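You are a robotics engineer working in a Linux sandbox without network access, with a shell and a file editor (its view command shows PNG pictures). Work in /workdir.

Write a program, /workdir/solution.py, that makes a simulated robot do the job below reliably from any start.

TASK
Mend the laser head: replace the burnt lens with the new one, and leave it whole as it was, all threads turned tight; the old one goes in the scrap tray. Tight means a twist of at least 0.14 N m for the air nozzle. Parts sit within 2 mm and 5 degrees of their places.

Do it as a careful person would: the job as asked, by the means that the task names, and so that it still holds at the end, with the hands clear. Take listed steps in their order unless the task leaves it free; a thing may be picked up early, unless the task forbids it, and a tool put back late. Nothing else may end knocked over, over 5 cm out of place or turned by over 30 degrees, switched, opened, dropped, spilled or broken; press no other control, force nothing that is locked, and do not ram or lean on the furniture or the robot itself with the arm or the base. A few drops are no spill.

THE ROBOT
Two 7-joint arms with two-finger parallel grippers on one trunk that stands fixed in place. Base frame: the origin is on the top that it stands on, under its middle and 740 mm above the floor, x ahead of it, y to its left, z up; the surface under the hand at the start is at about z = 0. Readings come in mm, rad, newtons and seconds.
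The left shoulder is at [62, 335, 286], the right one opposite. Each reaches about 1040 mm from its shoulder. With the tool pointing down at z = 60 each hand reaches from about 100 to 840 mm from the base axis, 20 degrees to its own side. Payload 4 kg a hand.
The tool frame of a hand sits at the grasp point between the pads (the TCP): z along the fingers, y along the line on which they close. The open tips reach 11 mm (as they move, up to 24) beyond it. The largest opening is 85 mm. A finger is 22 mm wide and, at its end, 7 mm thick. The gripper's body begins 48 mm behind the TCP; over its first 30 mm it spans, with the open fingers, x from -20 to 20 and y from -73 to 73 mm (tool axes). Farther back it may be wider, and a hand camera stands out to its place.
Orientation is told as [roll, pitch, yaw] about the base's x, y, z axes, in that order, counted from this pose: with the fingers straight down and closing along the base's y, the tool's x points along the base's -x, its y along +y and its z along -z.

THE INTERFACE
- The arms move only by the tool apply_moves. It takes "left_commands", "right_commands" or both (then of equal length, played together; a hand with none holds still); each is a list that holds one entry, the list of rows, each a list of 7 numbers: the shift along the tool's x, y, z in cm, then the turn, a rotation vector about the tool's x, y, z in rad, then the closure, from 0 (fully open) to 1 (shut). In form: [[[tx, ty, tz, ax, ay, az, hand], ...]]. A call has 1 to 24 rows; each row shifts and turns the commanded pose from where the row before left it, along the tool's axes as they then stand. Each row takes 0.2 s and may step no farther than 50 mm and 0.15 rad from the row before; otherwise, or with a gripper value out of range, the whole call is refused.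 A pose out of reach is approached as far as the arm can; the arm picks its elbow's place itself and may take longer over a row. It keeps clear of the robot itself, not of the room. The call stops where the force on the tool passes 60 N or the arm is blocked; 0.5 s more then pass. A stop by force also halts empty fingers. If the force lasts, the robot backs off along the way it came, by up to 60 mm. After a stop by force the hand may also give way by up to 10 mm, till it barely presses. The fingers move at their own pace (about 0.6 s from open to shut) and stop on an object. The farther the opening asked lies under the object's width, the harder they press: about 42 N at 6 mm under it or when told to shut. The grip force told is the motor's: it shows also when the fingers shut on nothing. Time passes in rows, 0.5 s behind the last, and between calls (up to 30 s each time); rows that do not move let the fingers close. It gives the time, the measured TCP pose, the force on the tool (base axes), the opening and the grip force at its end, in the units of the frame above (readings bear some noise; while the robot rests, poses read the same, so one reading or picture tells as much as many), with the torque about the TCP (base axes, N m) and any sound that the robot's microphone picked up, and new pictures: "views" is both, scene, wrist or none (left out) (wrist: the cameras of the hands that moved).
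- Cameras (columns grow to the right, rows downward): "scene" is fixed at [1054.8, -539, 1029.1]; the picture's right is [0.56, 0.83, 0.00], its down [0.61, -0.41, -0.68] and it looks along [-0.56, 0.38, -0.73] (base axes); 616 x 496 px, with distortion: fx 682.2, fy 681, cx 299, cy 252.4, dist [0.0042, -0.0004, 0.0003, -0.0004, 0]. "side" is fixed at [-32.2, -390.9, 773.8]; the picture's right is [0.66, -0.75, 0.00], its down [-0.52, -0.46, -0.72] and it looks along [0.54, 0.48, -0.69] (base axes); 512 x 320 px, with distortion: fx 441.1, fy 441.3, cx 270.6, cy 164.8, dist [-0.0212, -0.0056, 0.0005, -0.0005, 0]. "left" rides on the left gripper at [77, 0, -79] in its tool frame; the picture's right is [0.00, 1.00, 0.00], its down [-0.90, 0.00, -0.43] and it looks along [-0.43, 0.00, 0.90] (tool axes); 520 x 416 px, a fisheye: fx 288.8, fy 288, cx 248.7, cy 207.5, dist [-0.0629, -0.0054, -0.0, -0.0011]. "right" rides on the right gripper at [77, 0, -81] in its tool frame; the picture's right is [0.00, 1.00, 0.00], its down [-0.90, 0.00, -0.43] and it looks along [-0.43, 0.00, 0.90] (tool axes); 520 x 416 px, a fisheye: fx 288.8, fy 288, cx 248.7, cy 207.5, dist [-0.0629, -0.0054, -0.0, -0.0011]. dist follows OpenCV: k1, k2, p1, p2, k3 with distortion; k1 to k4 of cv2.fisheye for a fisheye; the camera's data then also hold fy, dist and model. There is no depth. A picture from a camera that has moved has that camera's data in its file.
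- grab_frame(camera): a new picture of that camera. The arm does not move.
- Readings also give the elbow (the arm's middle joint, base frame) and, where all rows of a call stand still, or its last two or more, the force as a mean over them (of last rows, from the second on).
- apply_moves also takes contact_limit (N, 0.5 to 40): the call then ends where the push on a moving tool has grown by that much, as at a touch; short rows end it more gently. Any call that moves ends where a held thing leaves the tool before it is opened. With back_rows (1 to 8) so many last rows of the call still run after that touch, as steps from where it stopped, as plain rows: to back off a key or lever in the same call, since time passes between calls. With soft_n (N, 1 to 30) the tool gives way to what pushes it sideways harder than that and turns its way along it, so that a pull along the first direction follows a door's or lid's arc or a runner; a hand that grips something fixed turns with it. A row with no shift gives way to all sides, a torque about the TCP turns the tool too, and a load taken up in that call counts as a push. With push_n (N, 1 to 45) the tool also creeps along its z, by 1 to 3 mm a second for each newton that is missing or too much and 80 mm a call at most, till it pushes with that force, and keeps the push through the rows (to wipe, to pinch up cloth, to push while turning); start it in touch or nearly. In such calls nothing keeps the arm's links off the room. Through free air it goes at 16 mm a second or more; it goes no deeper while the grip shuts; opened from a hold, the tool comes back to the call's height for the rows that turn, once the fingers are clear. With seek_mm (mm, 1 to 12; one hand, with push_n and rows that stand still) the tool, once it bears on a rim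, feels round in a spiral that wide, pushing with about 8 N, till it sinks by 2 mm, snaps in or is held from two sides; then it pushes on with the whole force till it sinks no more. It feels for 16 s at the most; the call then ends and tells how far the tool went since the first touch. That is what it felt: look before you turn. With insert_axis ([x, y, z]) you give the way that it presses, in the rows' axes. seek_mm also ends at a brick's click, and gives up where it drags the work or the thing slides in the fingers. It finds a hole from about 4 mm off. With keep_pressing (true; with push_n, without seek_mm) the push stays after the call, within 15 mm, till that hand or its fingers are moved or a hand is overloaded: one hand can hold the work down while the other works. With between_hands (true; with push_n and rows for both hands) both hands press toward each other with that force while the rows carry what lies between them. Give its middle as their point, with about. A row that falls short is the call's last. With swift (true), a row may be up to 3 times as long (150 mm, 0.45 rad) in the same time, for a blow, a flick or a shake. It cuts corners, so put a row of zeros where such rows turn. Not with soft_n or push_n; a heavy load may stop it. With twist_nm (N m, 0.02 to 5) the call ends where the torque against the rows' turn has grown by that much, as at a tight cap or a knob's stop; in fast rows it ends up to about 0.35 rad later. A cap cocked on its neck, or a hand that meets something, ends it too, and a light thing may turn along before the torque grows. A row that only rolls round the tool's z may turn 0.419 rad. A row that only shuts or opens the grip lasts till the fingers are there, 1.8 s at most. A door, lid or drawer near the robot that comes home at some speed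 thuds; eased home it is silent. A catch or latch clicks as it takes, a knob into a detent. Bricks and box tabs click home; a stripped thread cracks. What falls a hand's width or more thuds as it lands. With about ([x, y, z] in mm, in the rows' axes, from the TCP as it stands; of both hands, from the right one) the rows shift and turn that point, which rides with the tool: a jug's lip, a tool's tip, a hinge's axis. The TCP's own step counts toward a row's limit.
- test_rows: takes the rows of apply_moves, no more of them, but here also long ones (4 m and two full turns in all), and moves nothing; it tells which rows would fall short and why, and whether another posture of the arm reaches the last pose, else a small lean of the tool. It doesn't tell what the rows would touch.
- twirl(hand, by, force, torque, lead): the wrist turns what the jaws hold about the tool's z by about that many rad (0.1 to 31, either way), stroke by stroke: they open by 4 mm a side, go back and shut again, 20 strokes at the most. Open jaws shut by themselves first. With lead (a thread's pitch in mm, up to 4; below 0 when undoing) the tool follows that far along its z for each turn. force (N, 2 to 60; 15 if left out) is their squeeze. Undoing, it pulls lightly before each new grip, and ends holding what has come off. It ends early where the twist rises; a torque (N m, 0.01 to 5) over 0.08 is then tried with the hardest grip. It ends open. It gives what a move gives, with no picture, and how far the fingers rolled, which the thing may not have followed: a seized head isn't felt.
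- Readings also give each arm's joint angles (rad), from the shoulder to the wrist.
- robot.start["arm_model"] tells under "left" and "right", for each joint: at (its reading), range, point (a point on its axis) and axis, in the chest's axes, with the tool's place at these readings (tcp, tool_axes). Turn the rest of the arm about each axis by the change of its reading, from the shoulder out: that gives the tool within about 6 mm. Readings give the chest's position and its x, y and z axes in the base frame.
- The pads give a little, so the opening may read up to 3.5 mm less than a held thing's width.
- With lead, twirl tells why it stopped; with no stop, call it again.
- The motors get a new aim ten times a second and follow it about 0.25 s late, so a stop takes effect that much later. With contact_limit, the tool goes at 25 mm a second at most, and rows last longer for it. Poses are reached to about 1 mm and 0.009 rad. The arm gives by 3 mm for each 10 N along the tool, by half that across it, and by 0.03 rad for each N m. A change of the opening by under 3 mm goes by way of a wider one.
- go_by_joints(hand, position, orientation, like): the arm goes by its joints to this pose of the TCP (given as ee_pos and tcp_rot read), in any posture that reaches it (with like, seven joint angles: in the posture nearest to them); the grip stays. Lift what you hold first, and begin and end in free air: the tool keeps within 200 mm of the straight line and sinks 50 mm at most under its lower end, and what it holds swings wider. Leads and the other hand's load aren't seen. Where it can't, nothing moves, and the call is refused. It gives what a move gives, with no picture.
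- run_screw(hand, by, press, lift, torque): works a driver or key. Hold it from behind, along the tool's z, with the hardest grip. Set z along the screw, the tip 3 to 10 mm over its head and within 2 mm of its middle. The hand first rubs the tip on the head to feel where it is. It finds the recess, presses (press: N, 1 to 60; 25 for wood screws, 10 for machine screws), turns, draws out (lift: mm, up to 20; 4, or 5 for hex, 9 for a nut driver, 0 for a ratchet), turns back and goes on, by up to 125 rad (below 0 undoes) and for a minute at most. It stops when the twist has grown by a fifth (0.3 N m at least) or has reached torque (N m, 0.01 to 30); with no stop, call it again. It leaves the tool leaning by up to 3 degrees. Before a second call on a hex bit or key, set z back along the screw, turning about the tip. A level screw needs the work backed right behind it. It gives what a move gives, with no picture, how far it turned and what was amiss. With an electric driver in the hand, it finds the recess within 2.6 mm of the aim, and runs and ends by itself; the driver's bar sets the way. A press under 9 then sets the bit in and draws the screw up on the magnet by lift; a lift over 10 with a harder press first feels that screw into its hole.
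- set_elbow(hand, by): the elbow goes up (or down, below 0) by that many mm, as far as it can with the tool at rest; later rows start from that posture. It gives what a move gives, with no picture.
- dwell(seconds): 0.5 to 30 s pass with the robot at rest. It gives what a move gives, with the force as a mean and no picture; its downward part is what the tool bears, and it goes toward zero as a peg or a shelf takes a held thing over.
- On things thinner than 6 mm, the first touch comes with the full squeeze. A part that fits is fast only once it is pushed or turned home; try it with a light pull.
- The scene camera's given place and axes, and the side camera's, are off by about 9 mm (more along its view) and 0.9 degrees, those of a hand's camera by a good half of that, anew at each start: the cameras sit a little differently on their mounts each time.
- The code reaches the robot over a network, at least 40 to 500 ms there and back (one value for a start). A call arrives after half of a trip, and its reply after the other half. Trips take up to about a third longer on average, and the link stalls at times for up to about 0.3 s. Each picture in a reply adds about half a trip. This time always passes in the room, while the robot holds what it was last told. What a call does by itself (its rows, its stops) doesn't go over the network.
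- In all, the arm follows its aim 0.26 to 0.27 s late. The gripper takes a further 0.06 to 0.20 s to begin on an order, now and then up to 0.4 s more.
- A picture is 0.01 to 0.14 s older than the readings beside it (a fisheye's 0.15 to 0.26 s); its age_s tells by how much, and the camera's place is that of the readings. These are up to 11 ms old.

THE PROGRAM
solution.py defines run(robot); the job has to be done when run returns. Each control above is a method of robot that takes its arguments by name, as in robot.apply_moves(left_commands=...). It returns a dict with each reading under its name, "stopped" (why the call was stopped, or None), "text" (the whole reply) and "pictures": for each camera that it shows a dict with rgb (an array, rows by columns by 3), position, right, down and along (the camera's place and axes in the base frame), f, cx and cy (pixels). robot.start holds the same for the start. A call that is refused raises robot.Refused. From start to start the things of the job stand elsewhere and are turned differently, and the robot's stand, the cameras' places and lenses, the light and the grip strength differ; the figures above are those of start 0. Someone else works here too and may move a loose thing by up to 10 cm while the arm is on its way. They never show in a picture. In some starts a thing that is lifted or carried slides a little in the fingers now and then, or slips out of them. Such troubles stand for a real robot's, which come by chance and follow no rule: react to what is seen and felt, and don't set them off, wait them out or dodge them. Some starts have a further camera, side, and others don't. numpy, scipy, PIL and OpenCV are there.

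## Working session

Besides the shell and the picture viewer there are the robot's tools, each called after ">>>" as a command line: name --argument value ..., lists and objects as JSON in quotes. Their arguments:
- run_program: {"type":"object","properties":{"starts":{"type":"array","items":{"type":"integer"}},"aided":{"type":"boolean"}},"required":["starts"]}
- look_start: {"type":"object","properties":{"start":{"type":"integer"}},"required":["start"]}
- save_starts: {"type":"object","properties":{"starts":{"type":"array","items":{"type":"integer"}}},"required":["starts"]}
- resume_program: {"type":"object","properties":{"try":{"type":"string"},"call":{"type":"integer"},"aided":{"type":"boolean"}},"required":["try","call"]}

Start 0 reads:
t: 0.0
left_ee_pos: [358.4, 114.8, 396.7]
left_tcp_rot: [0.0, 0.0, 0.0]
left_wrist_force: [0.8, -0.5, -0.8]
left_torque: [0.01, 0.05, 0.0]
left_grip_width: 85.0
left_gripper_force: 0.1
left_joint angles: [0.305, 0.147, -0.38, 1.422, 0.054, 1.581, 2.461]
left_elbow: [116.9, 318.2, 700.6]
right_ee_pos: [429.6, -163.9, 321.8]
right_tcp_rot: [0.0, 0.0, 0.0]
right_wrist_force: [-0.1, 0.2, -0.4]
right_torque: [0.01, 0.01, 0.04]
right_grip_width: 85.3
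right_gripper_force: 0.0
right_joint angles: [-0.15, 0.323, -0.782, 1.524, 0.229, 1.389, 2.494]
right_elbow: [186.8, -357.3, 688.1]
chest position: [0.0, 0.2, 285.8]
chest axes: [[1.0, 0.0004, 0.0], [-0.0004, 1.0, 0.0], [0.0, 0.0, 1.0]]
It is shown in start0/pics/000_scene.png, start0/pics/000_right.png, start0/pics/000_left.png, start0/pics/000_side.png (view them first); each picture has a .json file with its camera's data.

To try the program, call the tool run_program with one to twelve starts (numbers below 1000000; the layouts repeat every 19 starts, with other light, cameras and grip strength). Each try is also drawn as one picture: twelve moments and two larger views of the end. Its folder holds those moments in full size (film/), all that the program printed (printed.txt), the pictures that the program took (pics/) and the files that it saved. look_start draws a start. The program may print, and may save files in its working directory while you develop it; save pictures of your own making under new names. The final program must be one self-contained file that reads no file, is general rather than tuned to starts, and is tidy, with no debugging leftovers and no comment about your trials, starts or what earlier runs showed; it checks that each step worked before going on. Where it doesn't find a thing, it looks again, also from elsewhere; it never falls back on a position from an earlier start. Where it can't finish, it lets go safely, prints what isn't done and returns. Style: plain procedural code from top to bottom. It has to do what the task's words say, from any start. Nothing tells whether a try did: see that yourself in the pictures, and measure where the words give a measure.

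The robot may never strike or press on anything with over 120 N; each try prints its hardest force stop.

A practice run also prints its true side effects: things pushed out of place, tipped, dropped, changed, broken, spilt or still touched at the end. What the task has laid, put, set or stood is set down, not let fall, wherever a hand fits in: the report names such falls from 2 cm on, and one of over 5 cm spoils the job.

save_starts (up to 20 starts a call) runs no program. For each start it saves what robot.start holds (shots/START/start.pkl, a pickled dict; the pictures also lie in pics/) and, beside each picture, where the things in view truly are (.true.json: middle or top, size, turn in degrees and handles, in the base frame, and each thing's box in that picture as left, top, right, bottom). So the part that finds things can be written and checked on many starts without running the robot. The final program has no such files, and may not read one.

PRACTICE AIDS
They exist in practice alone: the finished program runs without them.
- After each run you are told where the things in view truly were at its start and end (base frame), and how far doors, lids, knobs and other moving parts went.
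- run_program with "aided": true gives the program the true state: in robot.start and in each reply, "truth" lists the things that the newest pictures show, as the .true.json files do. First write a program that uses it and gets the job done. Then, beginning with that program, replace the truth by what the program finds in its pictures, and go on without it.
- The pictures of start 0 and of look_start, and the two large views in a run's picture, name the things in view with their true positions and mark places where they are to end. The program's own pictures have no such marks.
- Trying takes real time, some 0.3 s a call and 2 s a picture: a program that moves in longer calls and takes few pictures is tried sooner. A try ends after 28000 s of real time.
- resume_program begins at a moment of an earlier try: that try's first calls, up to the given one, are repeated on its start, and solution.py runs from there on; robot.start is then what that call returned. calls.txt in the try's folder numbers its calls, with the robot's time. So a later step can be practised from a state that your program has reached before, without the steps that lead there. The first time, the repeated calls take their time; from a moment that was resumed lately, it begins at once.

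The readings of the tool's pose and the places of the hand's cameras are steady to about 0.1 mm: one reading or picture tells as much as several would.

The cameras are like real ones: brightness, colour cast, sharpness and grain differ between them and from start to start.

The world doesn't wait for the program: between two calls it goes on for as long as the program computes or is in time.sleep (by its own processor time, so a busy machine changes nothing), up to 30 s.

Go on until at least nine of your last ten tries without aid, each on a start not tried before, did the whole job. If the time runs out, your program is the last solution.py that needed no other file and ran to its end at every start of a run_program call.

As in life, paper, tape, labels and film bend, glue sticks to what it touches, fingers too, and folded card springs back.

```bash
cd /workdir; ls -laR . | head -50; cat start0/pics/*.json; nproc; free -g; python3 -c "import numpy, scipy, cv2, PIL; print(numpy.__version__, scipy.__version__, cv2.__version__, PIL.__version__)"
```

```text
.:
total 16
drwxr-xr-x  4 agent agent 4096 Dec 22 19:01 .
drwxr-xr-x 22 root  root  4096 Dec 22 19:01 ..
drwxr-xr-x  2 agent agent 4096 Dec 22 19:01 pics
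drwxr-xr-x  3 agent agent 4096 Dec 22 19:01 start0

./pics:
total 8
drwxr-xr-x 2 agent agent 4096 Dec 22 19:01 .
drwxr-xr-x 4 agent agent 4096 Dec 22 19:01 ..

./start0:
total 12
drwxr-xr-x 3 agent agent 4096 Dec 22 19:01 .
drwxr-xr-x 4 agent agent 4096 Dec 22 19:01 ..
drwxr-xr-x 2 agent agent 4096 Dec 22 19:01 pics

./start0/pics:
total 1184
drwxr-xr-x 2 agent agent   4096 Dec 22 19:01 .
drwxr-xr-x 3 agent agent   4096 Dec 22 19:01 ..
-rw-r--r-- 1 agent agent    270 Jan  1  1970 000_left.json
-rw-r--r-- 1 agent agent 269356 Jan  1  1970 000_left.png
-rw-r--r-- 1 agent agent    269 Jan  1  1970 000_right.json
-rw-r--r-- 1 agent agent 266968 Jan  1  1970 000_right.png
-rw-r--r-- 1 agent agent    275 Jan  1  1970 000_scene.json
-rw-r--r-- 1 agent agent 418413 Jan  1  1970 000_scene.png
-rw-r--r-- 1 agent agent    275 Jan  1  1970 000_side.json
-rw-r--r-- 1 agent agent 225085 Jan  1  1970 000_side.png
{"position": [281.8, 114.6, 475.6], "right": [0.0003, 1.0, -0.0001], "down": [0.9035, -0.0003, 0.4286], "along": [0.4286, -0.0001, -0.9035], "f": 288.8, "cx": 248.7, "cy": 207.5, "fy": 288.0, "dist": [-0.0629, -0.0054, -0.0, -0.0011], "model": "fisheye", "age_s": 0.198}{"position": [352.5, -163.7, 403.7], "right": [0.0003, 1.0, 0.0006], "down": [0.9033, -0.0005, 0.4288], "along": [0.4288, 0.0004, -0.9033], "f": 288.8, "cx": 248.7, "cy": 207.5, "fy": 288.0, "dist": [-0.0629, -0.0054, -0.0, -0.0011], "model": "fisheye", "age_s": 0.174}{"position": [1054.8, -539.0, 1029.1], "right": [0.5568, 0.8306, 0.0], "down": [0.6101, -0.409, -0.6786], "along": [-0.5637, 0.3779, -0.7345], "f": 682.2, "cx": 299.0, "cy": 252.4, "fy": 681.0, "dist": [0.0042, -0.0004, 0.0003, -0.0004, 0], "model": "radial", "age_s": 0.046}{"position": [-32.2, -390.9, 773.8], "right": [0.6637, -0.748, 0.0], "down":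 [-0.5185, -0.4601, -0.7207], "along": [0.5391, 0.4783, -0.6932], "f": 441.1, "cx": 270.6, "cy": 164.8, "fy": 441.3, "dist": [-0.0212, -0.0056, 0.0005, -0.0005, 0], "model": "radial", "age_s": 0.048}2
               total        used        free      shared  buff/cache   available
Mem:               3           0           3           0           0           3
Swap:              0           0           0
2.3.5 1.16.1 4.12.0 12.3.0
```

View /workdir/start0/pics/000_scene.png

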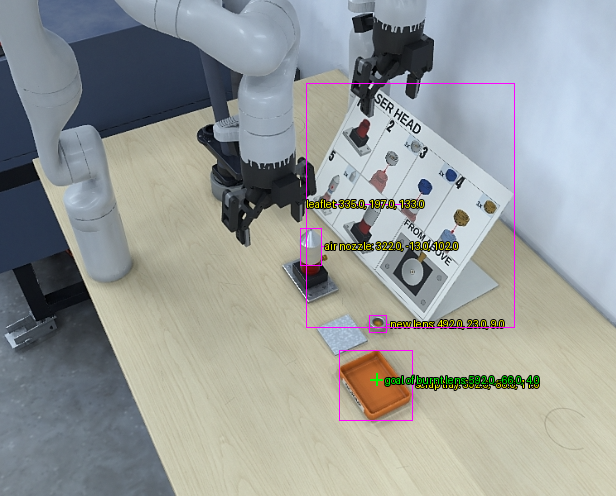

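View /workdir/start0/pics/000_right.png

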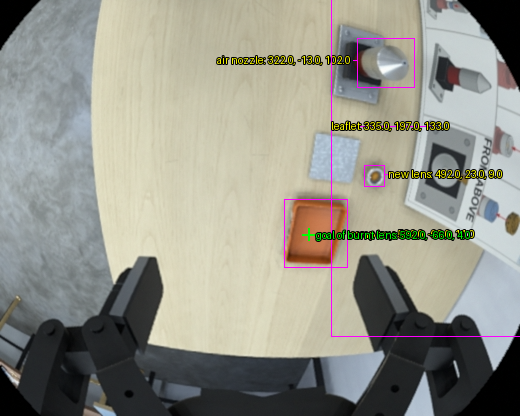

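View /workdir/start0/pics/000_left.png

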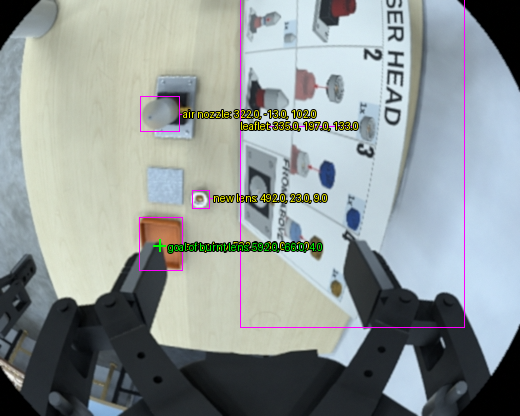

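View /workdir/start0/pics/000_side.png

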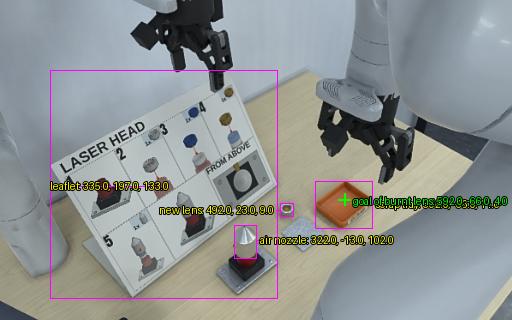

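>>> save_starts --starts '[0,1,2,3,4,5,6,7,8,9,10,11,12,13,14,15,16,17,18]'

```text
shots/0: start.pkl, pics/000_scene.true.json, pics/000_right.true.json, pics/000_left.true.json, pics/000_side.true.json
shots/1: start.pkl, pics/000_scene.true.json, pics/000_right.true.json, pics/000_left.true.json, pics/000_side.true.json
shots/2: start.pkl, pics/000_scene.true.json, pics/000_right.true.json, pics/000_left.true.json, pics/000_side.true.json
shots/3: start.pkl, pics/000_scene.true.json, pics/000_right.true.json, pics/000_left.true.json, pics/000_side.true.json
shots/4: start.pkl, pics/000_scene.true.json, pics/000_right.true.json, pics/000_left.true.json, pics/000_side.true.json
shots/5: start.pkl, pics/000_scene.true.json, pics/000_right.true.json, pics/000_left.true.json, pics/000_side.true.json
shots/6: start.pkl, pics/000_scene.true.json, pics/000_right.true.json, pics/000_left.true.json, pics/000_side.true.json
shots/7: start.pkl, pics/000_scene.true.json, pics/000_right.true.json, pics/000_left.true.json, pics/000_side.true.json
shots/8: start.pkl, pics/000_scene.true.json, pics/000_right.true.json, pics/000_left.true.json, pics/000_side.true.json
shots/9: start.pkl, pics/000_scene.true.json, pics/000_right.true.json, pics/000_left.true.json, pics/000_side.true.json
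shots/10: start.pkl, pics/000_scene.true.json, pics/000_right.true.json, pics/000_left.true.json, pics/000_side.true.json
shots/11: start.pkl, pics/000_scene.true.json, pics/000_right.true.json, pics/000_left.true.json, pics/000_side.true.json
shots/12: start.pkl, pics/000_scene.true.json, pics/000_right.true.json, pics/000_left.true.json, pics/000_side.true.json
shots/13: start.pkl, pics/000_scene.true.json, pics/000_right.true.json, pics/000_left.true.json, pics/000_side.true.json
shots/14: start.pkl, pics/000_scene.true.json, pics/000_right.true.json, pics/000_left.true.json, pics/000_side.true.json
shots/15: start.pkl, pics/000_scene.true.json, pics/000_right.true.json, pics/000_left.true.json, pics/000_side.true.json
shots/16: start.pkl, pics/000_scene.true.json, pics/000_right.true.json, pics/000_left.true.json, pics/000_side.true.json
shots/17: start.pkl, pics/000_scene.true.json, pics/000_right.true.json, pics/000_left.true.json, pics/000_side.true.json
shots/18: start.pkl, pics/000_scene.true.json, pics/000_right.true.json, pics/000_left.true.json, pics/000_side.true.json
```

```bash
cd /workdir; ls -R shots/0; cat shots/0/pics/*.true.json; python3 -c "
import pickle
d=pickle.load(open('shots/0/start.pkl','rb'))
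for k,v in d.items():
    if k=='pictures':
        for c,p in v.items(): print(c,{a:(b if a!='rgb' else b.shape) for a,b in p.items()})
    else: print(k,':',v)
"
```

```text
shots/0:
pics
start.pkl

shots/0/pics:
000_left.json
000_left.png
000_left.true.json
000_right.json
000_right.png
000_right.true.json
000_scene.json
000_scene.png
000_scene.true.json
000_side.json
000_side.png
000_side.true.json
{"time_s": 0.0, "things": [{"name": "new lens", "centre": [492.0, 23.0, 9.0], "size": [30.0, 30.0, 17.0], "yaw": 71.0, "tilt": 0, "foot_top_z": [0.0, 17.0], "box": [192, 190, 209, 208]}, {"name": "air nozzle", "centre": [322.0, -13.0, 102.0], "size": [42.0, 42.0, 74.0], "yaw": -6.0, "tilt": 0, "foot_top_z": [65.0, 139.0], "box": [140, 96, 179, 131]}, {"name": "head scrap", "top": [592.0, -66.0, 4.0], "size": [104.0, 79.0], "yaw": -6.0}, {"name": "leaflet", "centre": [335.0, 197.0, 133.0], "size": [420.0, 193.0, 265.0], "yaw": -2.0, "tilt": 0, "foot_top_z": [0.0, 265.0], "box": [240, -70, 464, 327]}, {"name": "scrap tray", "centre": [592.0, -66.0, 11.0], "size": [110.0, 85.0, 22.0], "yaw": -6.0, "tilt": 0, "foot_top_z": [0.0, 22.0], "box": [139, 217, 182, 270]}]}{"time_s": 0.0, "things": [{"name": "new lens", "centre": [492.0, 23.0, 9.0], "size": [30.0, 30.0, 17.0], "yaw": 71.0, "tilt": 0, "foot_top_z": [0.0, 17.0], "box": [364, 165, 384, 186]}, {"name": "air nozzle", "centre": [322.0, -13.0, 102.0], "size": [42.0, 42.0, 74.0], "yaw": -6.0, "tilt": 0, "foot_top_z": [65.0, 139.0], "box": [357, 38, 414, 87]}, {"name": "head scrap", "top": [592.0, -66.0, 4.0], "size": [104.0, 79.0], "yaw": -6.0}, {"name": "leaflet", "centre": [335.0, 197.0, 133.0], "size": [420.0, 193.0, 265.0], "yaw": -2.0, "tilt": 0, "foot_top_z": [0.0, 265.0], "box": [331, -80, 539, 336]}, {"name": "scrap tray",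 "centre": [592.0, -66.0, 11.0], "size": [110.0, 85.0, 22.0], "yaw": -6.0, "tilt": 0, "foot_top_z": [0.0, 22.0], "box": [284, 199, 347, 267]}]}{"time_s": 0.0, "things": [{"name": "new lens", "centre": [492.0, 23.0, 9.0], "size": [30.0, 30.0, 17.0], "yaw": 71.0, "tilt": 0, "foot_top_z": [0.0, 17.0], "box": [369, 315, 386, 332]}, {"name": "air nozzle", "centre": [322.0, -13.0, 102.0], "size": [42.0, 42.0, 74.0], "yaw": -6.0, "tilt": 0, "foot_top_z": [65.0, 139.0], "box": [300, 228, 321, 265]}, {"name": "head scrap", "top": [592.0, -66.0, 4.0], "size": [104.0, 79.0], "yaw": -6.0}, {"name": "leaflet", "centre": [335.0, 197.0, 133.0], "size": [420.0, 193.0, 265.0], "yaw": -2.0, "tilt": 0, "foot_top_z": [0.0, 265.0], "box": [306, 83, 514, 327]}, {"name": "scrap tray", "centre": [592.0, -66.0, 11.0], "size": [110.0, 85.0, 22.0], "yaw": -6.0, "tilt": 0, "foot_top_z": [0.0, 22.0], "box": [339, 350, 412, 420]}]}{"time_s": 0.0, "things": [{"name": "new lens", "centre": [492.0, 23.0, 9.0], "size": [30.0, 30.0, 17.0], "yaw": 71.0, "tilt": 0, "foot_top_z": [0.0, 17.0], "box": [280, 203, 293, 216]}, {"name": "air nozzle", "centre": [322.0, -13.0, 102.0], "size": [42.0, 42.0, 74.0], "yaw": -6.0, "tilt": 0, "foot_top_z": [65.0, 139.0], "box": [234, 225, 256, 258]}, {"name": "head scrap", "top": [592.0, -66.0, 4.0], "size": [104.0, 79.0], "yaw": -6.0}, {"name": "leaflet", "centre": [335.0, 197.0, 133.0], "size": [420.0, 193.0, 265.0], "yaw": -2.0, "tilt": 0, "foot_top_z": [0.0, 265.0], "box": [50, 70, 277, 298]}, {"name": "scrap tray", "centre": [592.0, -66.0, 11.0], "size": [110.0, 85.0, 22.0], "yaw": -6.0, "tilt": 0, "foot_top_z": [0.0, 22.0], "box": [315, 181, 372, 228]}]}stopped : None
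text : t: 0.0
left_ee_pos: [358.4, 114.8, 396.7]
left_tcp_rot: [0.0, 0.0, 0.0]
left_wrist_force: [0.8, -0.5, -0.8]
left_torque: [0.01, 0.05, 0.0]
left_grip_width: 85.0
left_gripper_force: 0.1
left_joint angles: [0.305, 0.147, -0.38, 1.422, 0.054, 1.581, 2.461]
left_elbow: [116.9, 318.2, 700.6]
right_ee_pos: [429.6, -163.9, 321.8]
right_tcp_rot: [0.0, 0.0, 0.0]
right_wrist_force: [-0.1, 0.2, -0.4]
right_torque: [0.01, 0.01, 0.04]
right_grip_width: 85.3
right_gripper_force: 0.0
right_joint angles: [-0.15, 0.323, -0.782, 1.524, 0.229, 1.389, 2.494]
right_elbow: [186.8, -357.3, 688.1]
chest position: [0.0, 0.2, 285.8]
chest axes: [[1.0, 0.0004, 0.0], [-0.0004, 1.0, 0.0], [0.0, 0.0, 1.0]]
t : 0.0
left_ee_pos : [358.4, 114.8, 396.7]
left_tcp_rot : [0.0, 0.0, 0.0]
left_wrist_force : [0.8, -0.5, -0.8]
left_torque : [0.01, 0.05, 0.0]
left_grip_width : 85.0
left_gripper_force : 0.1
left_joint angles : [0.305, 0.147, -0.38, 1.422, 0.054, 1.581, 2.461]
left_elbow : [116.9, 318.2, 700.6]
right_ee_pos : [429.6, -163.9, 321.8]
right_tcp_rot : [0.0, 0.0, 0.0]
right_wrist_force : [-0.1, 0.2, -0.4]
right_torque : [0.01, 0.01, 0.04]
right_grip_width : 85.3
right_gripper_force : 0.0
right_joint angles : [-0.15, 0.323, -0.782, 1.524, 0.229, 1.389, 2.494]
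right_elbow : [186.8, -357.3, 688.1]
chest position : [0.0, 0.2, 285.8]
chest axes : [[1.0, 0.0004, 0.0], [-0.0004, 1.0, 0.0], [0.0, 0.0, 1.0]]
scene {'position': array([1054.8, -539. , 1029.1]), 'right': array([0.5568, 0.8306, 0.    ]), 'down': array([ 0.6101, -0.409 , -0.6786]), 'along': array([-0.5637,  0.3779, -0.7345]), 'f': 682.2, 'cx': 299.0, 'cy': 252.4, 'fy': 681.0, 'dist': array([ 0.0042, -0.0004,  0.0003, -0.0004,  0.    ]), 'model': 'radial', 'age_s': 0.046, 'rgb': (496, 616, 3)}
right {'position': array([ 352.5, -163.7,  403.7]), 'right': array([3.e-04, 1.e+00, 6.e-04]), 'down': array([ 9.033e-01, -5.000e-04,  4.288e-01]), 'along': array([ 4.288e-01,  4.000e-04, -9.033e-01]), 'f': 288.8, 'cx': 248.7, 'cy': 207.5, 'fy': 288.0, 'dist': array([-0.0629, -0.0054, -0.    , -0.0011]), 'model': 'fisheye', 'age_s': 0.174, 'rgb': (416, 520, 3)}
left {'position': array([281.8, 114.6, 475.6]), 'right': array([ 3.e-04,  1.e+00, -1.e-04]), 'down': array([ 9.035e-01, -3.000e-04,  4.286e-01]), 'along': array([ 4.286e-01, -1.000e-04, -9.035e-01]), 'f': 288.8, 'cx': 248.7, 'cy': 207.5, 'fy': 288.0, 'dist': array([-0.0629, -0.0054, -0.    , -0.0011]), 'model': 'fisheye', 'age_s': 0.198, 'rgb': (416, 520, 3)}
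side {'position': array([ -32.2, -390.9,  773.8]), 'right': array([ 0.6637, -0.748 ,  0.    ]), 'down': array([-0.5185, -0.4601, -0.7207]), 'along': array([ 0.5391,  0.4783, -0.6932]), 'f': 441.1, 'cx': 270.6, 'cy': 164.8, 'fy': 441.3, 'dist': array([-0.0212, -0.0056,  0.0005, -0.0005,  0.    ]), 'model': 'radial', 'age_s': 0.048, 'rgb': (320, 512, 3)}
arm_model : {'left': {'at': [0.30491, 0.14696, -0.38031, 1.42297, 0.05445, 1.58197, 2.46039], 'range': [[-3.05433, 3.05433], [-2.19911, 2.19911], [-3.05433, 3.05433], [0.03491, 2.53073], [-3.05433, 3.05433], [-2.04204, 2.04204], [-3.05433, 3.05433]], 'point': [[60.0, 330.0, -128.3], [61.6, 335.1, 0.0], [92.9, 332.0, 208.2], [118.3, 317.8, 416.6], [276.2, 181.6, 419.3], [358.4, 114.8, 420.5], [358.3, 114.7, 253.0]], 'axis': [[0.0, 0.0, -1.0], [0.3002, 0.9539, 0.0], [0.1396, -0.0439, 0.9892], [0.629, 0.7755, -0.0543], [0.777, -0.6294, 0.0112], [0.6295, 0.777, 0.0001], [0.0001, 0.0, -1.0]], 'slides': [False, False, False, False, False, False, False], 'tcp': [358.3, 114.7, 111.0], 'tool_axes': [[-1.0, -0.0004, -0.0001], [-0.0004, 1.0, 0.0], [0.0001, 0.0, -1.0]]}, 'right': {'at': [-0.1494, 0.32254, -0.78226, 1.52332, 0.22916, 1.38981, 2.4939], 'range': [[-3.05433, 3.05433], [-2.19911, 2.19911], [-3.05433, 3.05433], [0.03491, 2.53073], [-3.05433, 3.05433], [-2.04204, 2.04204], [-3.05433, 3.05433]], 'point': [[60.0, -330.0, -128.3], [59.2, -335.3, 0.0], [124.2, -351.5, 199.6], [186.6, -356.4, 400.5], [346.5, -227.5, 364.5], [429.5, -164.4, 345.5], [429.4, -164.2, 178.0]], 'axis': [[0.0, 0.0, 1.0], [0.1489, 0.9889, 0.0], [-0.3135, 0.0472, -0.9484], [-0.5554, 0.801, 0.2234], [-0.7843, -0.5939, 0.1795], [-0.6037, 0.7972, 0.0], [-0.0003, -0.0003, 1.0]], 'slides': [False, False, False, False, False, False, False], 'tcp': [429.5, -164.2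, 36.0], 'tool_axes': [[-1.0, -0.0004, -0.0003], [-0.0004, 1.0, 0.0003], [0.0003, 0.0003, -1.0]]}}
```

```bash
cd /workdir; cat > summ.py <<'E'
import pickle, json, glob, numpy as np
from PIL import Image
for s in range(19):
    d=pickle.load(open(f'shots/{s}/start.pkl','rb'))
    th={}
    for f in glob.glob(f'shots/{s}/pics/*.true.json'):
        for t in json.load(open(f))['things']: th[t['name']]=t
    print(s, d['left_ee_pos'], d['right_ee_pos'], list(d['pictures']), d['chest position'], d['left_tcp_rot'], d['right_tcp_rot'])
    for n,t in th.items(): print('    ',n,t.get('centre',t.get('top')),t['size'],t['yaw'],t.get('foot_top_z'))
ims=[Image.open(f'shots/{s}/pics/000_scene.png') for s in range(19)]
print([i.size for i in ims])
for k in range(0,19,6):
    M=Image.new('RGB',(616*3,496*2))
    for j,i in enumerate(ims[k:k+6]): M.paste(i,(616*(j%3),496*(j//3)))
    M.save(f'pics/m_{k}.png')
E
python3 summ.py
```

```text
0 [358.4, 114.8, 396.7] [429.6, -163.9, 321.8] ['scene', 'right', 'left', 'side'] [0.0, 0.2, 285.8] [0.0, 0.0, 0.0] [0.0, 0.0, 0.0]
     new lens [492.0, 23.0, 9.0] [30.0, 30.0, 17.0] 71.0 [0.0, 17.0]
     air nozzle [322.0, -13.0, 102.0] [42.0, 42.0, 74.0] -6.0 [65.0, 139.0]
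     head scrap [592.0, -66.0, 4.0] [104.0, 79.0] -6.0 None
     leaflet [335.0, 197.0, 133.0] [420.0, 193.0, 265.0] -2.0 [0.0, 265.0]
     scrap tray [592.0, -66.0, 11.0] [110.0, 85.0, 22.0] -6.0 [0.0, 22.0]
1 [388.5, 492.1, 336.4] [374.3, 37.8, 345.3] ['scene', 'right', 'left', 'side'] [-0.0, -0.0, 285.7] [0.0, 0.0, 0.0] [0.0, 0.0, 0.0]
     new lens [341.0, 183.0, 9.0] [30.0, 30.0, 17.0] 138.0 [0.0, 17.0]
     air nozzle [237.0, 228.0, 102.0] [42.0, 42.0, 74.0] -96.0 [65.0, 139.0]
     head scrap [183.0, -42.0, 4.0] [104.0, 79.0] -96.0 None
     leaflet [521.0, 139.0, 133.0] [420.0, 193.0, 265.0] -97.0 [0.0, 265.0]
     scrap tray [183.0, -42.0, 11.0] [110.0, 85.0, 22.0] -96.0 [0.0, 22.0]
2 [406.6, 361.3, 340.2] [373.9, 40.3, 355.8] ['scene', 'right', 'left', 'side'] [0.1, -0.1, 286.0] [0.0, -0.002, 0.002] [0.0, -0.002, 0.0]
     new lens [211.0, 145.0, 9.0] [30.0, 30.0, 17.0] 141.0 [0.0, 17.0]
     air nozzle [337.0, 178.0, 102.0] [42.0, 42.0, 74.0] -96.0 [65.0, 139.0]
     head scrap [283.0, -92.0, 4.0] [104.0, 79.0] -96.0 None
     leaflet [559.0, 246.0, 133.0] [420.0, 193.0, 265.0] -112.0 [0.0, 265.0]
     scrap tray [283.0, -92.0, 11.0] [110.0, 85.0, 22.0] -96.0 [0.0, 22.0]
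3 [423.5, 462.5, 392.0] [460.0, 1.1, 380.6] ['scene', 'right', 'left', 'side'] [-0.0, 0.0, 285.7] [0.0, 0.0, 0.0] [0.002, -0.002, 0.0]
     new lens [350.0, 171.0, 9.0] [30.0, 30.0, 17.0] 30.0 [0.0, 17.0]
     air nozzle [287.0, 178.0, 102.0] [42.0, 42.0, 74.0] -96.0 [65.0, 139.0]
     head scrap [233.0, -92.0, 4.0] [104.0, 79.0] -96.0 None
     leaflet [499.0, 120.0, 133.0] [420.0, 193.0, 265.0] -88.0 [0.0, 265.0]
     scrap tray [233.0, -92.0, 11.0] [110.0, 85.0, 22.0] -96.0 [0.0, 22.0]
4 [437.2, 143.0, 316.2] [411.5, -205.3, 394.5] ['scene', 'right', 'left', 'side'] [-0.1, -0.1, 285.7] [0.0, 0.0, 0.0] [0.002, -0.002, 0.0]
     new lens [487.0, 46.0, 9.0] [30.0, 30.0, 17.0] 150.0 [0.0, 17.0]
     air nozzle [322.0, -13.0, 102.0] [42.0, 42.0, 74.0] -6.0 [65.0, 139.0]
     head scrap [592.0, -67.0, 4.0] [104.0, 79.0] -6.0 None
     leaflet [469.0, 222.0, 133.0] [420.0, 193.0, 265.0] 1.0 [0.0, 265.0]
     scrap tray [592.0, -67.0, 11.0] [110.0, 85.0, 22.0] -6.0 [0.0, 22.0]
5 [357.4, 289.1, 349.4] [375.7, -18.8, 294.5] ['scene', 'right', 'left', 'side'] [-0.1, 0.1, 285.9] [0.0, 0.0, 0.0] [0.0, 0.0, 0.0]
     new lens [163.0, 64.0, 9.0] [30.0, 30.0, 17.0] 35.0 [0.0, 17.0]
     air nozzle [237.0, 128.0, 102.0] [42.0, 42.0, 74.0] -96.0 [65.0, 139.0]
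     head scrap [183.0, -142.0, 4.0] [104.0, 79.0] -96.0 None
     leaflet [503.0, 14.0, 133.0] [420.0, 193.0, 265.0] -104.0 [0.0, 265.0]
     scrap tray [183.0, -142.0, 11.0] [110.0, 85.0, 22.0] -96.0 [0.0, 22.0]
6 [329.5, 181.3, 370.8] [364.0, -95.2, 348.3] ['scene', 'right', 'left', 'side'] [-0.1, -0.0, 285.7] [0.0, 0.0, 0.0] [0.0, 0.0, 0.0]
     new lens [217.0, 138.0, 9.0] [30.0, 30.0, 17.0] 120.0 [0.0, 17.0]
     air nozzle [237.0, 28.0, 102.0] [42.0, 42.0, 74.0] -96.0 [65.0, 139.0]
     head scrap [131.0, -173.0, 4.0] [104.0, 79.0] -57.0 None
     leaflet [498.0, 23.0, 133.0] [420.0, 193.0, 265.0] -90.0 [0.0, 265.0]
     scrap tray [131.0, -173.0, 11.0] [110.0, 85.0, 22.0] -57.0 [0.0, 22.0]
7 [409.5, 554.2, 370.9] [369.8, 69.2, 387.9] ['scene', 'right', 'left', 'side'] [0.1, -0.0, 285.7] [0.0, 0.0, 0.0] [0.0, 0.0, 0.0]
     new lens [381.0, 208.0, 9.0] [30.0, 30.0, 17.0] 123.0 [0.0, 17.0]
     air nozzle [287.0, 228.0, 102.0] [42.0, 42.0, 74.0] -96.0 [65.0, 139.0]
     head scrap [253.0, -19.0, 4.0] [104.0, 79.0] -36.0 None
     leaflet [546.0, 248.0, 133.0] [420.0, 193.0, 265.0] -96.0 [0.0, 265.0]
     scrap tray [253.0, -19.0, 11.0] [110.0, 85.0, 22.0] -36.0 [0.0, 22.0]
8 [394.1, 487.5, 378.9] [374.8, 32.8, 373.5] ['scene', 'right', 'left', 'side'] [0.0, 0.2, 285.9] [0.0, 0.0, 0.0] [0.0, 0.0, 0.0]
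     new lens [90.0, -60.0, 9.0] [30.0, 30.0, 17.0] 92.0 [0.0, 17.0]
     air nozzle [237.0, 128.0, 102.0] [42.0, 42.0, 74.0] -96.0 [65.0, 139.0]
     head scrap [127.0, 79.0, 4.0] [104.0, 79.0] 145.0 None
     leaflet [485.0, 150.0, 133.0] [420.0, 193.0, 265.0] -92.0 [0.0, 265.0]
     scrap tray [127.0, 79.0, 11.0] [110.0, 85.0, 22.0] 145.0 [0.0, 22.0]
9 [470.7, 414.3, 352.0] [375.7, -21.8, 354.8] ['scene', 'right', 'left', 'side'] [-0.0, 0.0, 286.0] [0.0, 0.0, 0.0] [0.0, 0.0, 0.0]
     new lens [303.0, -55.0, 9.0] [30.0, 30.0, 17.0] -162.0 [0.0, 17.0]
     air nozzle [237.0, 128.0, 102.0] [42.0, 42.0, 74.0] -96.0 [65.0, 139.0]
     head scrap [183.0, -142.0, 4.0] [104.0, 79.0] -96.0 None
     leaflet [482.0, 98.0, 133.0] [420.0, 193.0, 265.0] -85.0 [0.0, 265.0]
     scrap tray [183.0, -142.0, 11.0] [110.0, 85.0, 22.0] -96.0 [0.0, 22.0]
10 [439.1, 447.7, 398.6] [374.1, 38.9, 294.3] ['scene', 'right', 'left', 'side'] [-0.0, 0.0, 285.7] [0.002, -0.002, 0.0] [-0.001, 0.0, 0.0]
     new lens [223.0, 15.0, 13.0] [30.0, 30.0, 17.0] -52.0 [4.0, 21.0]
     air nozzle [287.0, 178.0, 102.0] [42.0, 42.0, 74.0] -96.0 [65.0, 139.0]
     head scrap [233.0, -92.0, 4.0] [104.0, 79.0] -96.0 None
     leaflet [509.0, 112.0, 133.0] [420.0, 193.0, 265.0] -90.0 [0.0, 265.0]
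     scrap tray [233.0, -92.0, 11.0] [110.0, 85.0, 22.0] -96.0 [0.0, 22.0]
11 [359.8, 109.4, 394.8] [326.0, -187.7, 414.7] ['scene', 'right', 'left', 'side'] [-0.0, 0.0, 285.9] [0.0, 0.0, 0.0] [0.0, 0.0, 0.0]
     new lens [606.0, -51.0, 11.0] [30.0, 30.0, 17.0] -56.0 [-4.0, 26.0]
     air nozzle [472.0, -63.0, 102.0] [42.0, 42.0, 74.0] -6.0 [65.0, 139.0]
     head scrap [742.0, -116.0, 4.0] [104.0, 79.0] -6.0 None
     leaflet [417.0, 188.0, 133.0] [420.0, 193.0, 265.0] -14.0 [0.0, 265.0]
12 [365.7, 88.2, 371.2] [458.0, -292.8, 322.8] ['scene', 'right', 'left', 'side'] [-0.1, 0.1, 285.7] [0.0, 0.0, 0.002] [0.0, 0.0, 0.0]
     new lens [497.0, -17.0, 9.0] [30.0, 30.0, 17.0] 127.0 [0.0, 17.0]
     air nozzle [572.0, -63.0, 102.0] [42.0, 42.0, 74.0] -6.0 [65.0, 139.0]
     head scrap [842.0, -116.0, 4.0] [104.0, 79.0] -6.0 None
     leaflet [624.0, 182.0, 133.0] [420.0, 193.0, 265.0] -16.0 [0.0, 265.0]
13 [368.9, 74.2, 418.2] [458.2, -292.4, 342.2] ['scene', 'right', 'left', 'side'] [0.1, -0.0, 285.8] [0.0, 0.0, 0.0] [0.0, 0.0, 0.0]
     new lens [643.0, -19.0, 9.0] [30.0, 30.0, 17.0] 80.0 [0.0, 17.0]
     air nozzle [472.0, -63.0, 102.0] [42.0, 42.0, 74.0] -6.0 [65.0, 139.0]
     head scrap [742.0, -116.0, 4.0] [104.0, 79.0] -6.0 None
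     leaflet [535.0, 136.0, 133.0] [420.0, 193.0, 265.0] -6.0 [0.0, 265.0]
14 [421.1, 430.4, 323.1] [374.5, 37.0, 333.3] ['scene', 'right', 'left', 'side'] [0.1, 0.1, 285.9] [0.0, 0.0, 0.0] [0.0, 0.0, 0.0]
     new lens [222.0, 137.0, 9.0] [30.0, 30.0, 17.0] -59.0 [0.0, 17.0]
     air nozzle [337.0, 178.0, 102.0] [42.0, 42.0, 74.0] -96.0 [65.0, 139.0]
     head scrap [284.0, -56.0, 4.0] [104.0, 79.0] -23.0 None
     leaflet [578.0, 244.0, 133.0] [420.0, 193.0, 265.0] -108.0 [0.0, 265.0]
     scrap tray [284.0, -56.0, 11.0] [110.0, 85.0, 22.0] -23.0 [0.0, 22.0]
15 [439.0, 136.4, 332.0] [390.5, -242.8, 390.9] ['scene', 'right', 'left', 'side'] [-0.0, 0.1, 285.8] [0.0, 0.0, 0.0] [0.0, -0.002, 0.0]
     new lens [587.0, -162.0, 9.0] [30.0, 30.0, 17.0] -5.0 [0.0, 17.0]
     air nozzle [472.0, -63.0, 102.0] [42.0, 42.0, 74.0] -6.0 [65.0, 139.0]
     head scrap [742.0, -116.0, 4.0] [104.0, 79.0] -6.0 None
     leaflet [407.0, 157.0, 133.0] [420.0, 193.0, 265.0] -21.0 [0.0, 265.0]
16 [423.2, 179.7, 346.0] [315.1, -205.8, 396.0] ['scene', 'right', 'left', 'side'] [-0.1, -0.0, 285.7] [0.0, 0.0, 0.0] [0.0, 0.0, 0.0]
     new lens [575.0, 48.0, 9.0] [30.0, 30.0, 17.0] -58.0 [0.0, 17.0]
     air nozzle [472.0, -63.0, 102.0] [42.0, 42.0, 74.0] -6.0 [65.0, 139.0]
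     head scrap [703.0, -64.0, 4.0] [104.0, 79.0] 102.0 None
     leaflet [518.0, 191.0, 133.0] [420.0, 193.0, 265.0] 3.0 [0.0, 265.0]
17 [392.7, 459.8, 358.8] [459.9, 15.0, 360.6] ['scene', 'right', 'left', 'side'] [-0.0, 0.1, 285.8] [0.0, 0.0, 0.0] [0.0, 0.0, 0.0]
     new lens [148.0, 70.0, 9.0] [30.0, 30.0, 17.0] -153.0 [0.0, 17.0]
     air nozzle [287.0, 178.0, 102.0] [42.0, 42.0, 74.0] -96.0 [65.0, 139.0]
     head scrap [223.0, -57.0, 4.0] [104.0, 79.0] 175.0 None
     leaflet [481.0, 200.0, 133.0] [420.0, 193.0, 265.0] -84.0 [0.0, 265.0]
     scrap tray [223.0, -57.0, 11.0] [110.0, 85.0, 22.0] 175.0 [0.0, 22.0]
18 [363.5, 96.6, 418.1] [319.1, -199.1, 416.1] ['scene', 'right', 'left', 'side'] [0.1, 0.1, 285.8] [0.0, 0.0, 0.0] [0.0, 0.0, 0.0]
     new lens [37.0, -113.0, 9.0] [30.0, 30.0, 17.0] 157.0 [0.0, 17.0]
     air nozzle [237.0, 28.0, 102.0] [42.0, 42.0, 74.0] -96.0 [65.0, 139.0]
     head scrap [127.0, -168.0, 4.0] [104.0, 79.0] -77.0 None
     leaflet [517.0, -71.0, 133.0] [420.0, 193.0, 265.0] -98.0 [0.0, 265.0]
[(616, 496), (616, 496), (616, 496), (616, 496), (616, 496), (616, 496), (616, 496), (616, 496), (616, 496), (616, 496), (616, 496), (616, 496), (616, 496), (616, 496), (616, 496), (616, 496), (616, 496), (616, 496), (616, 496)]
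```

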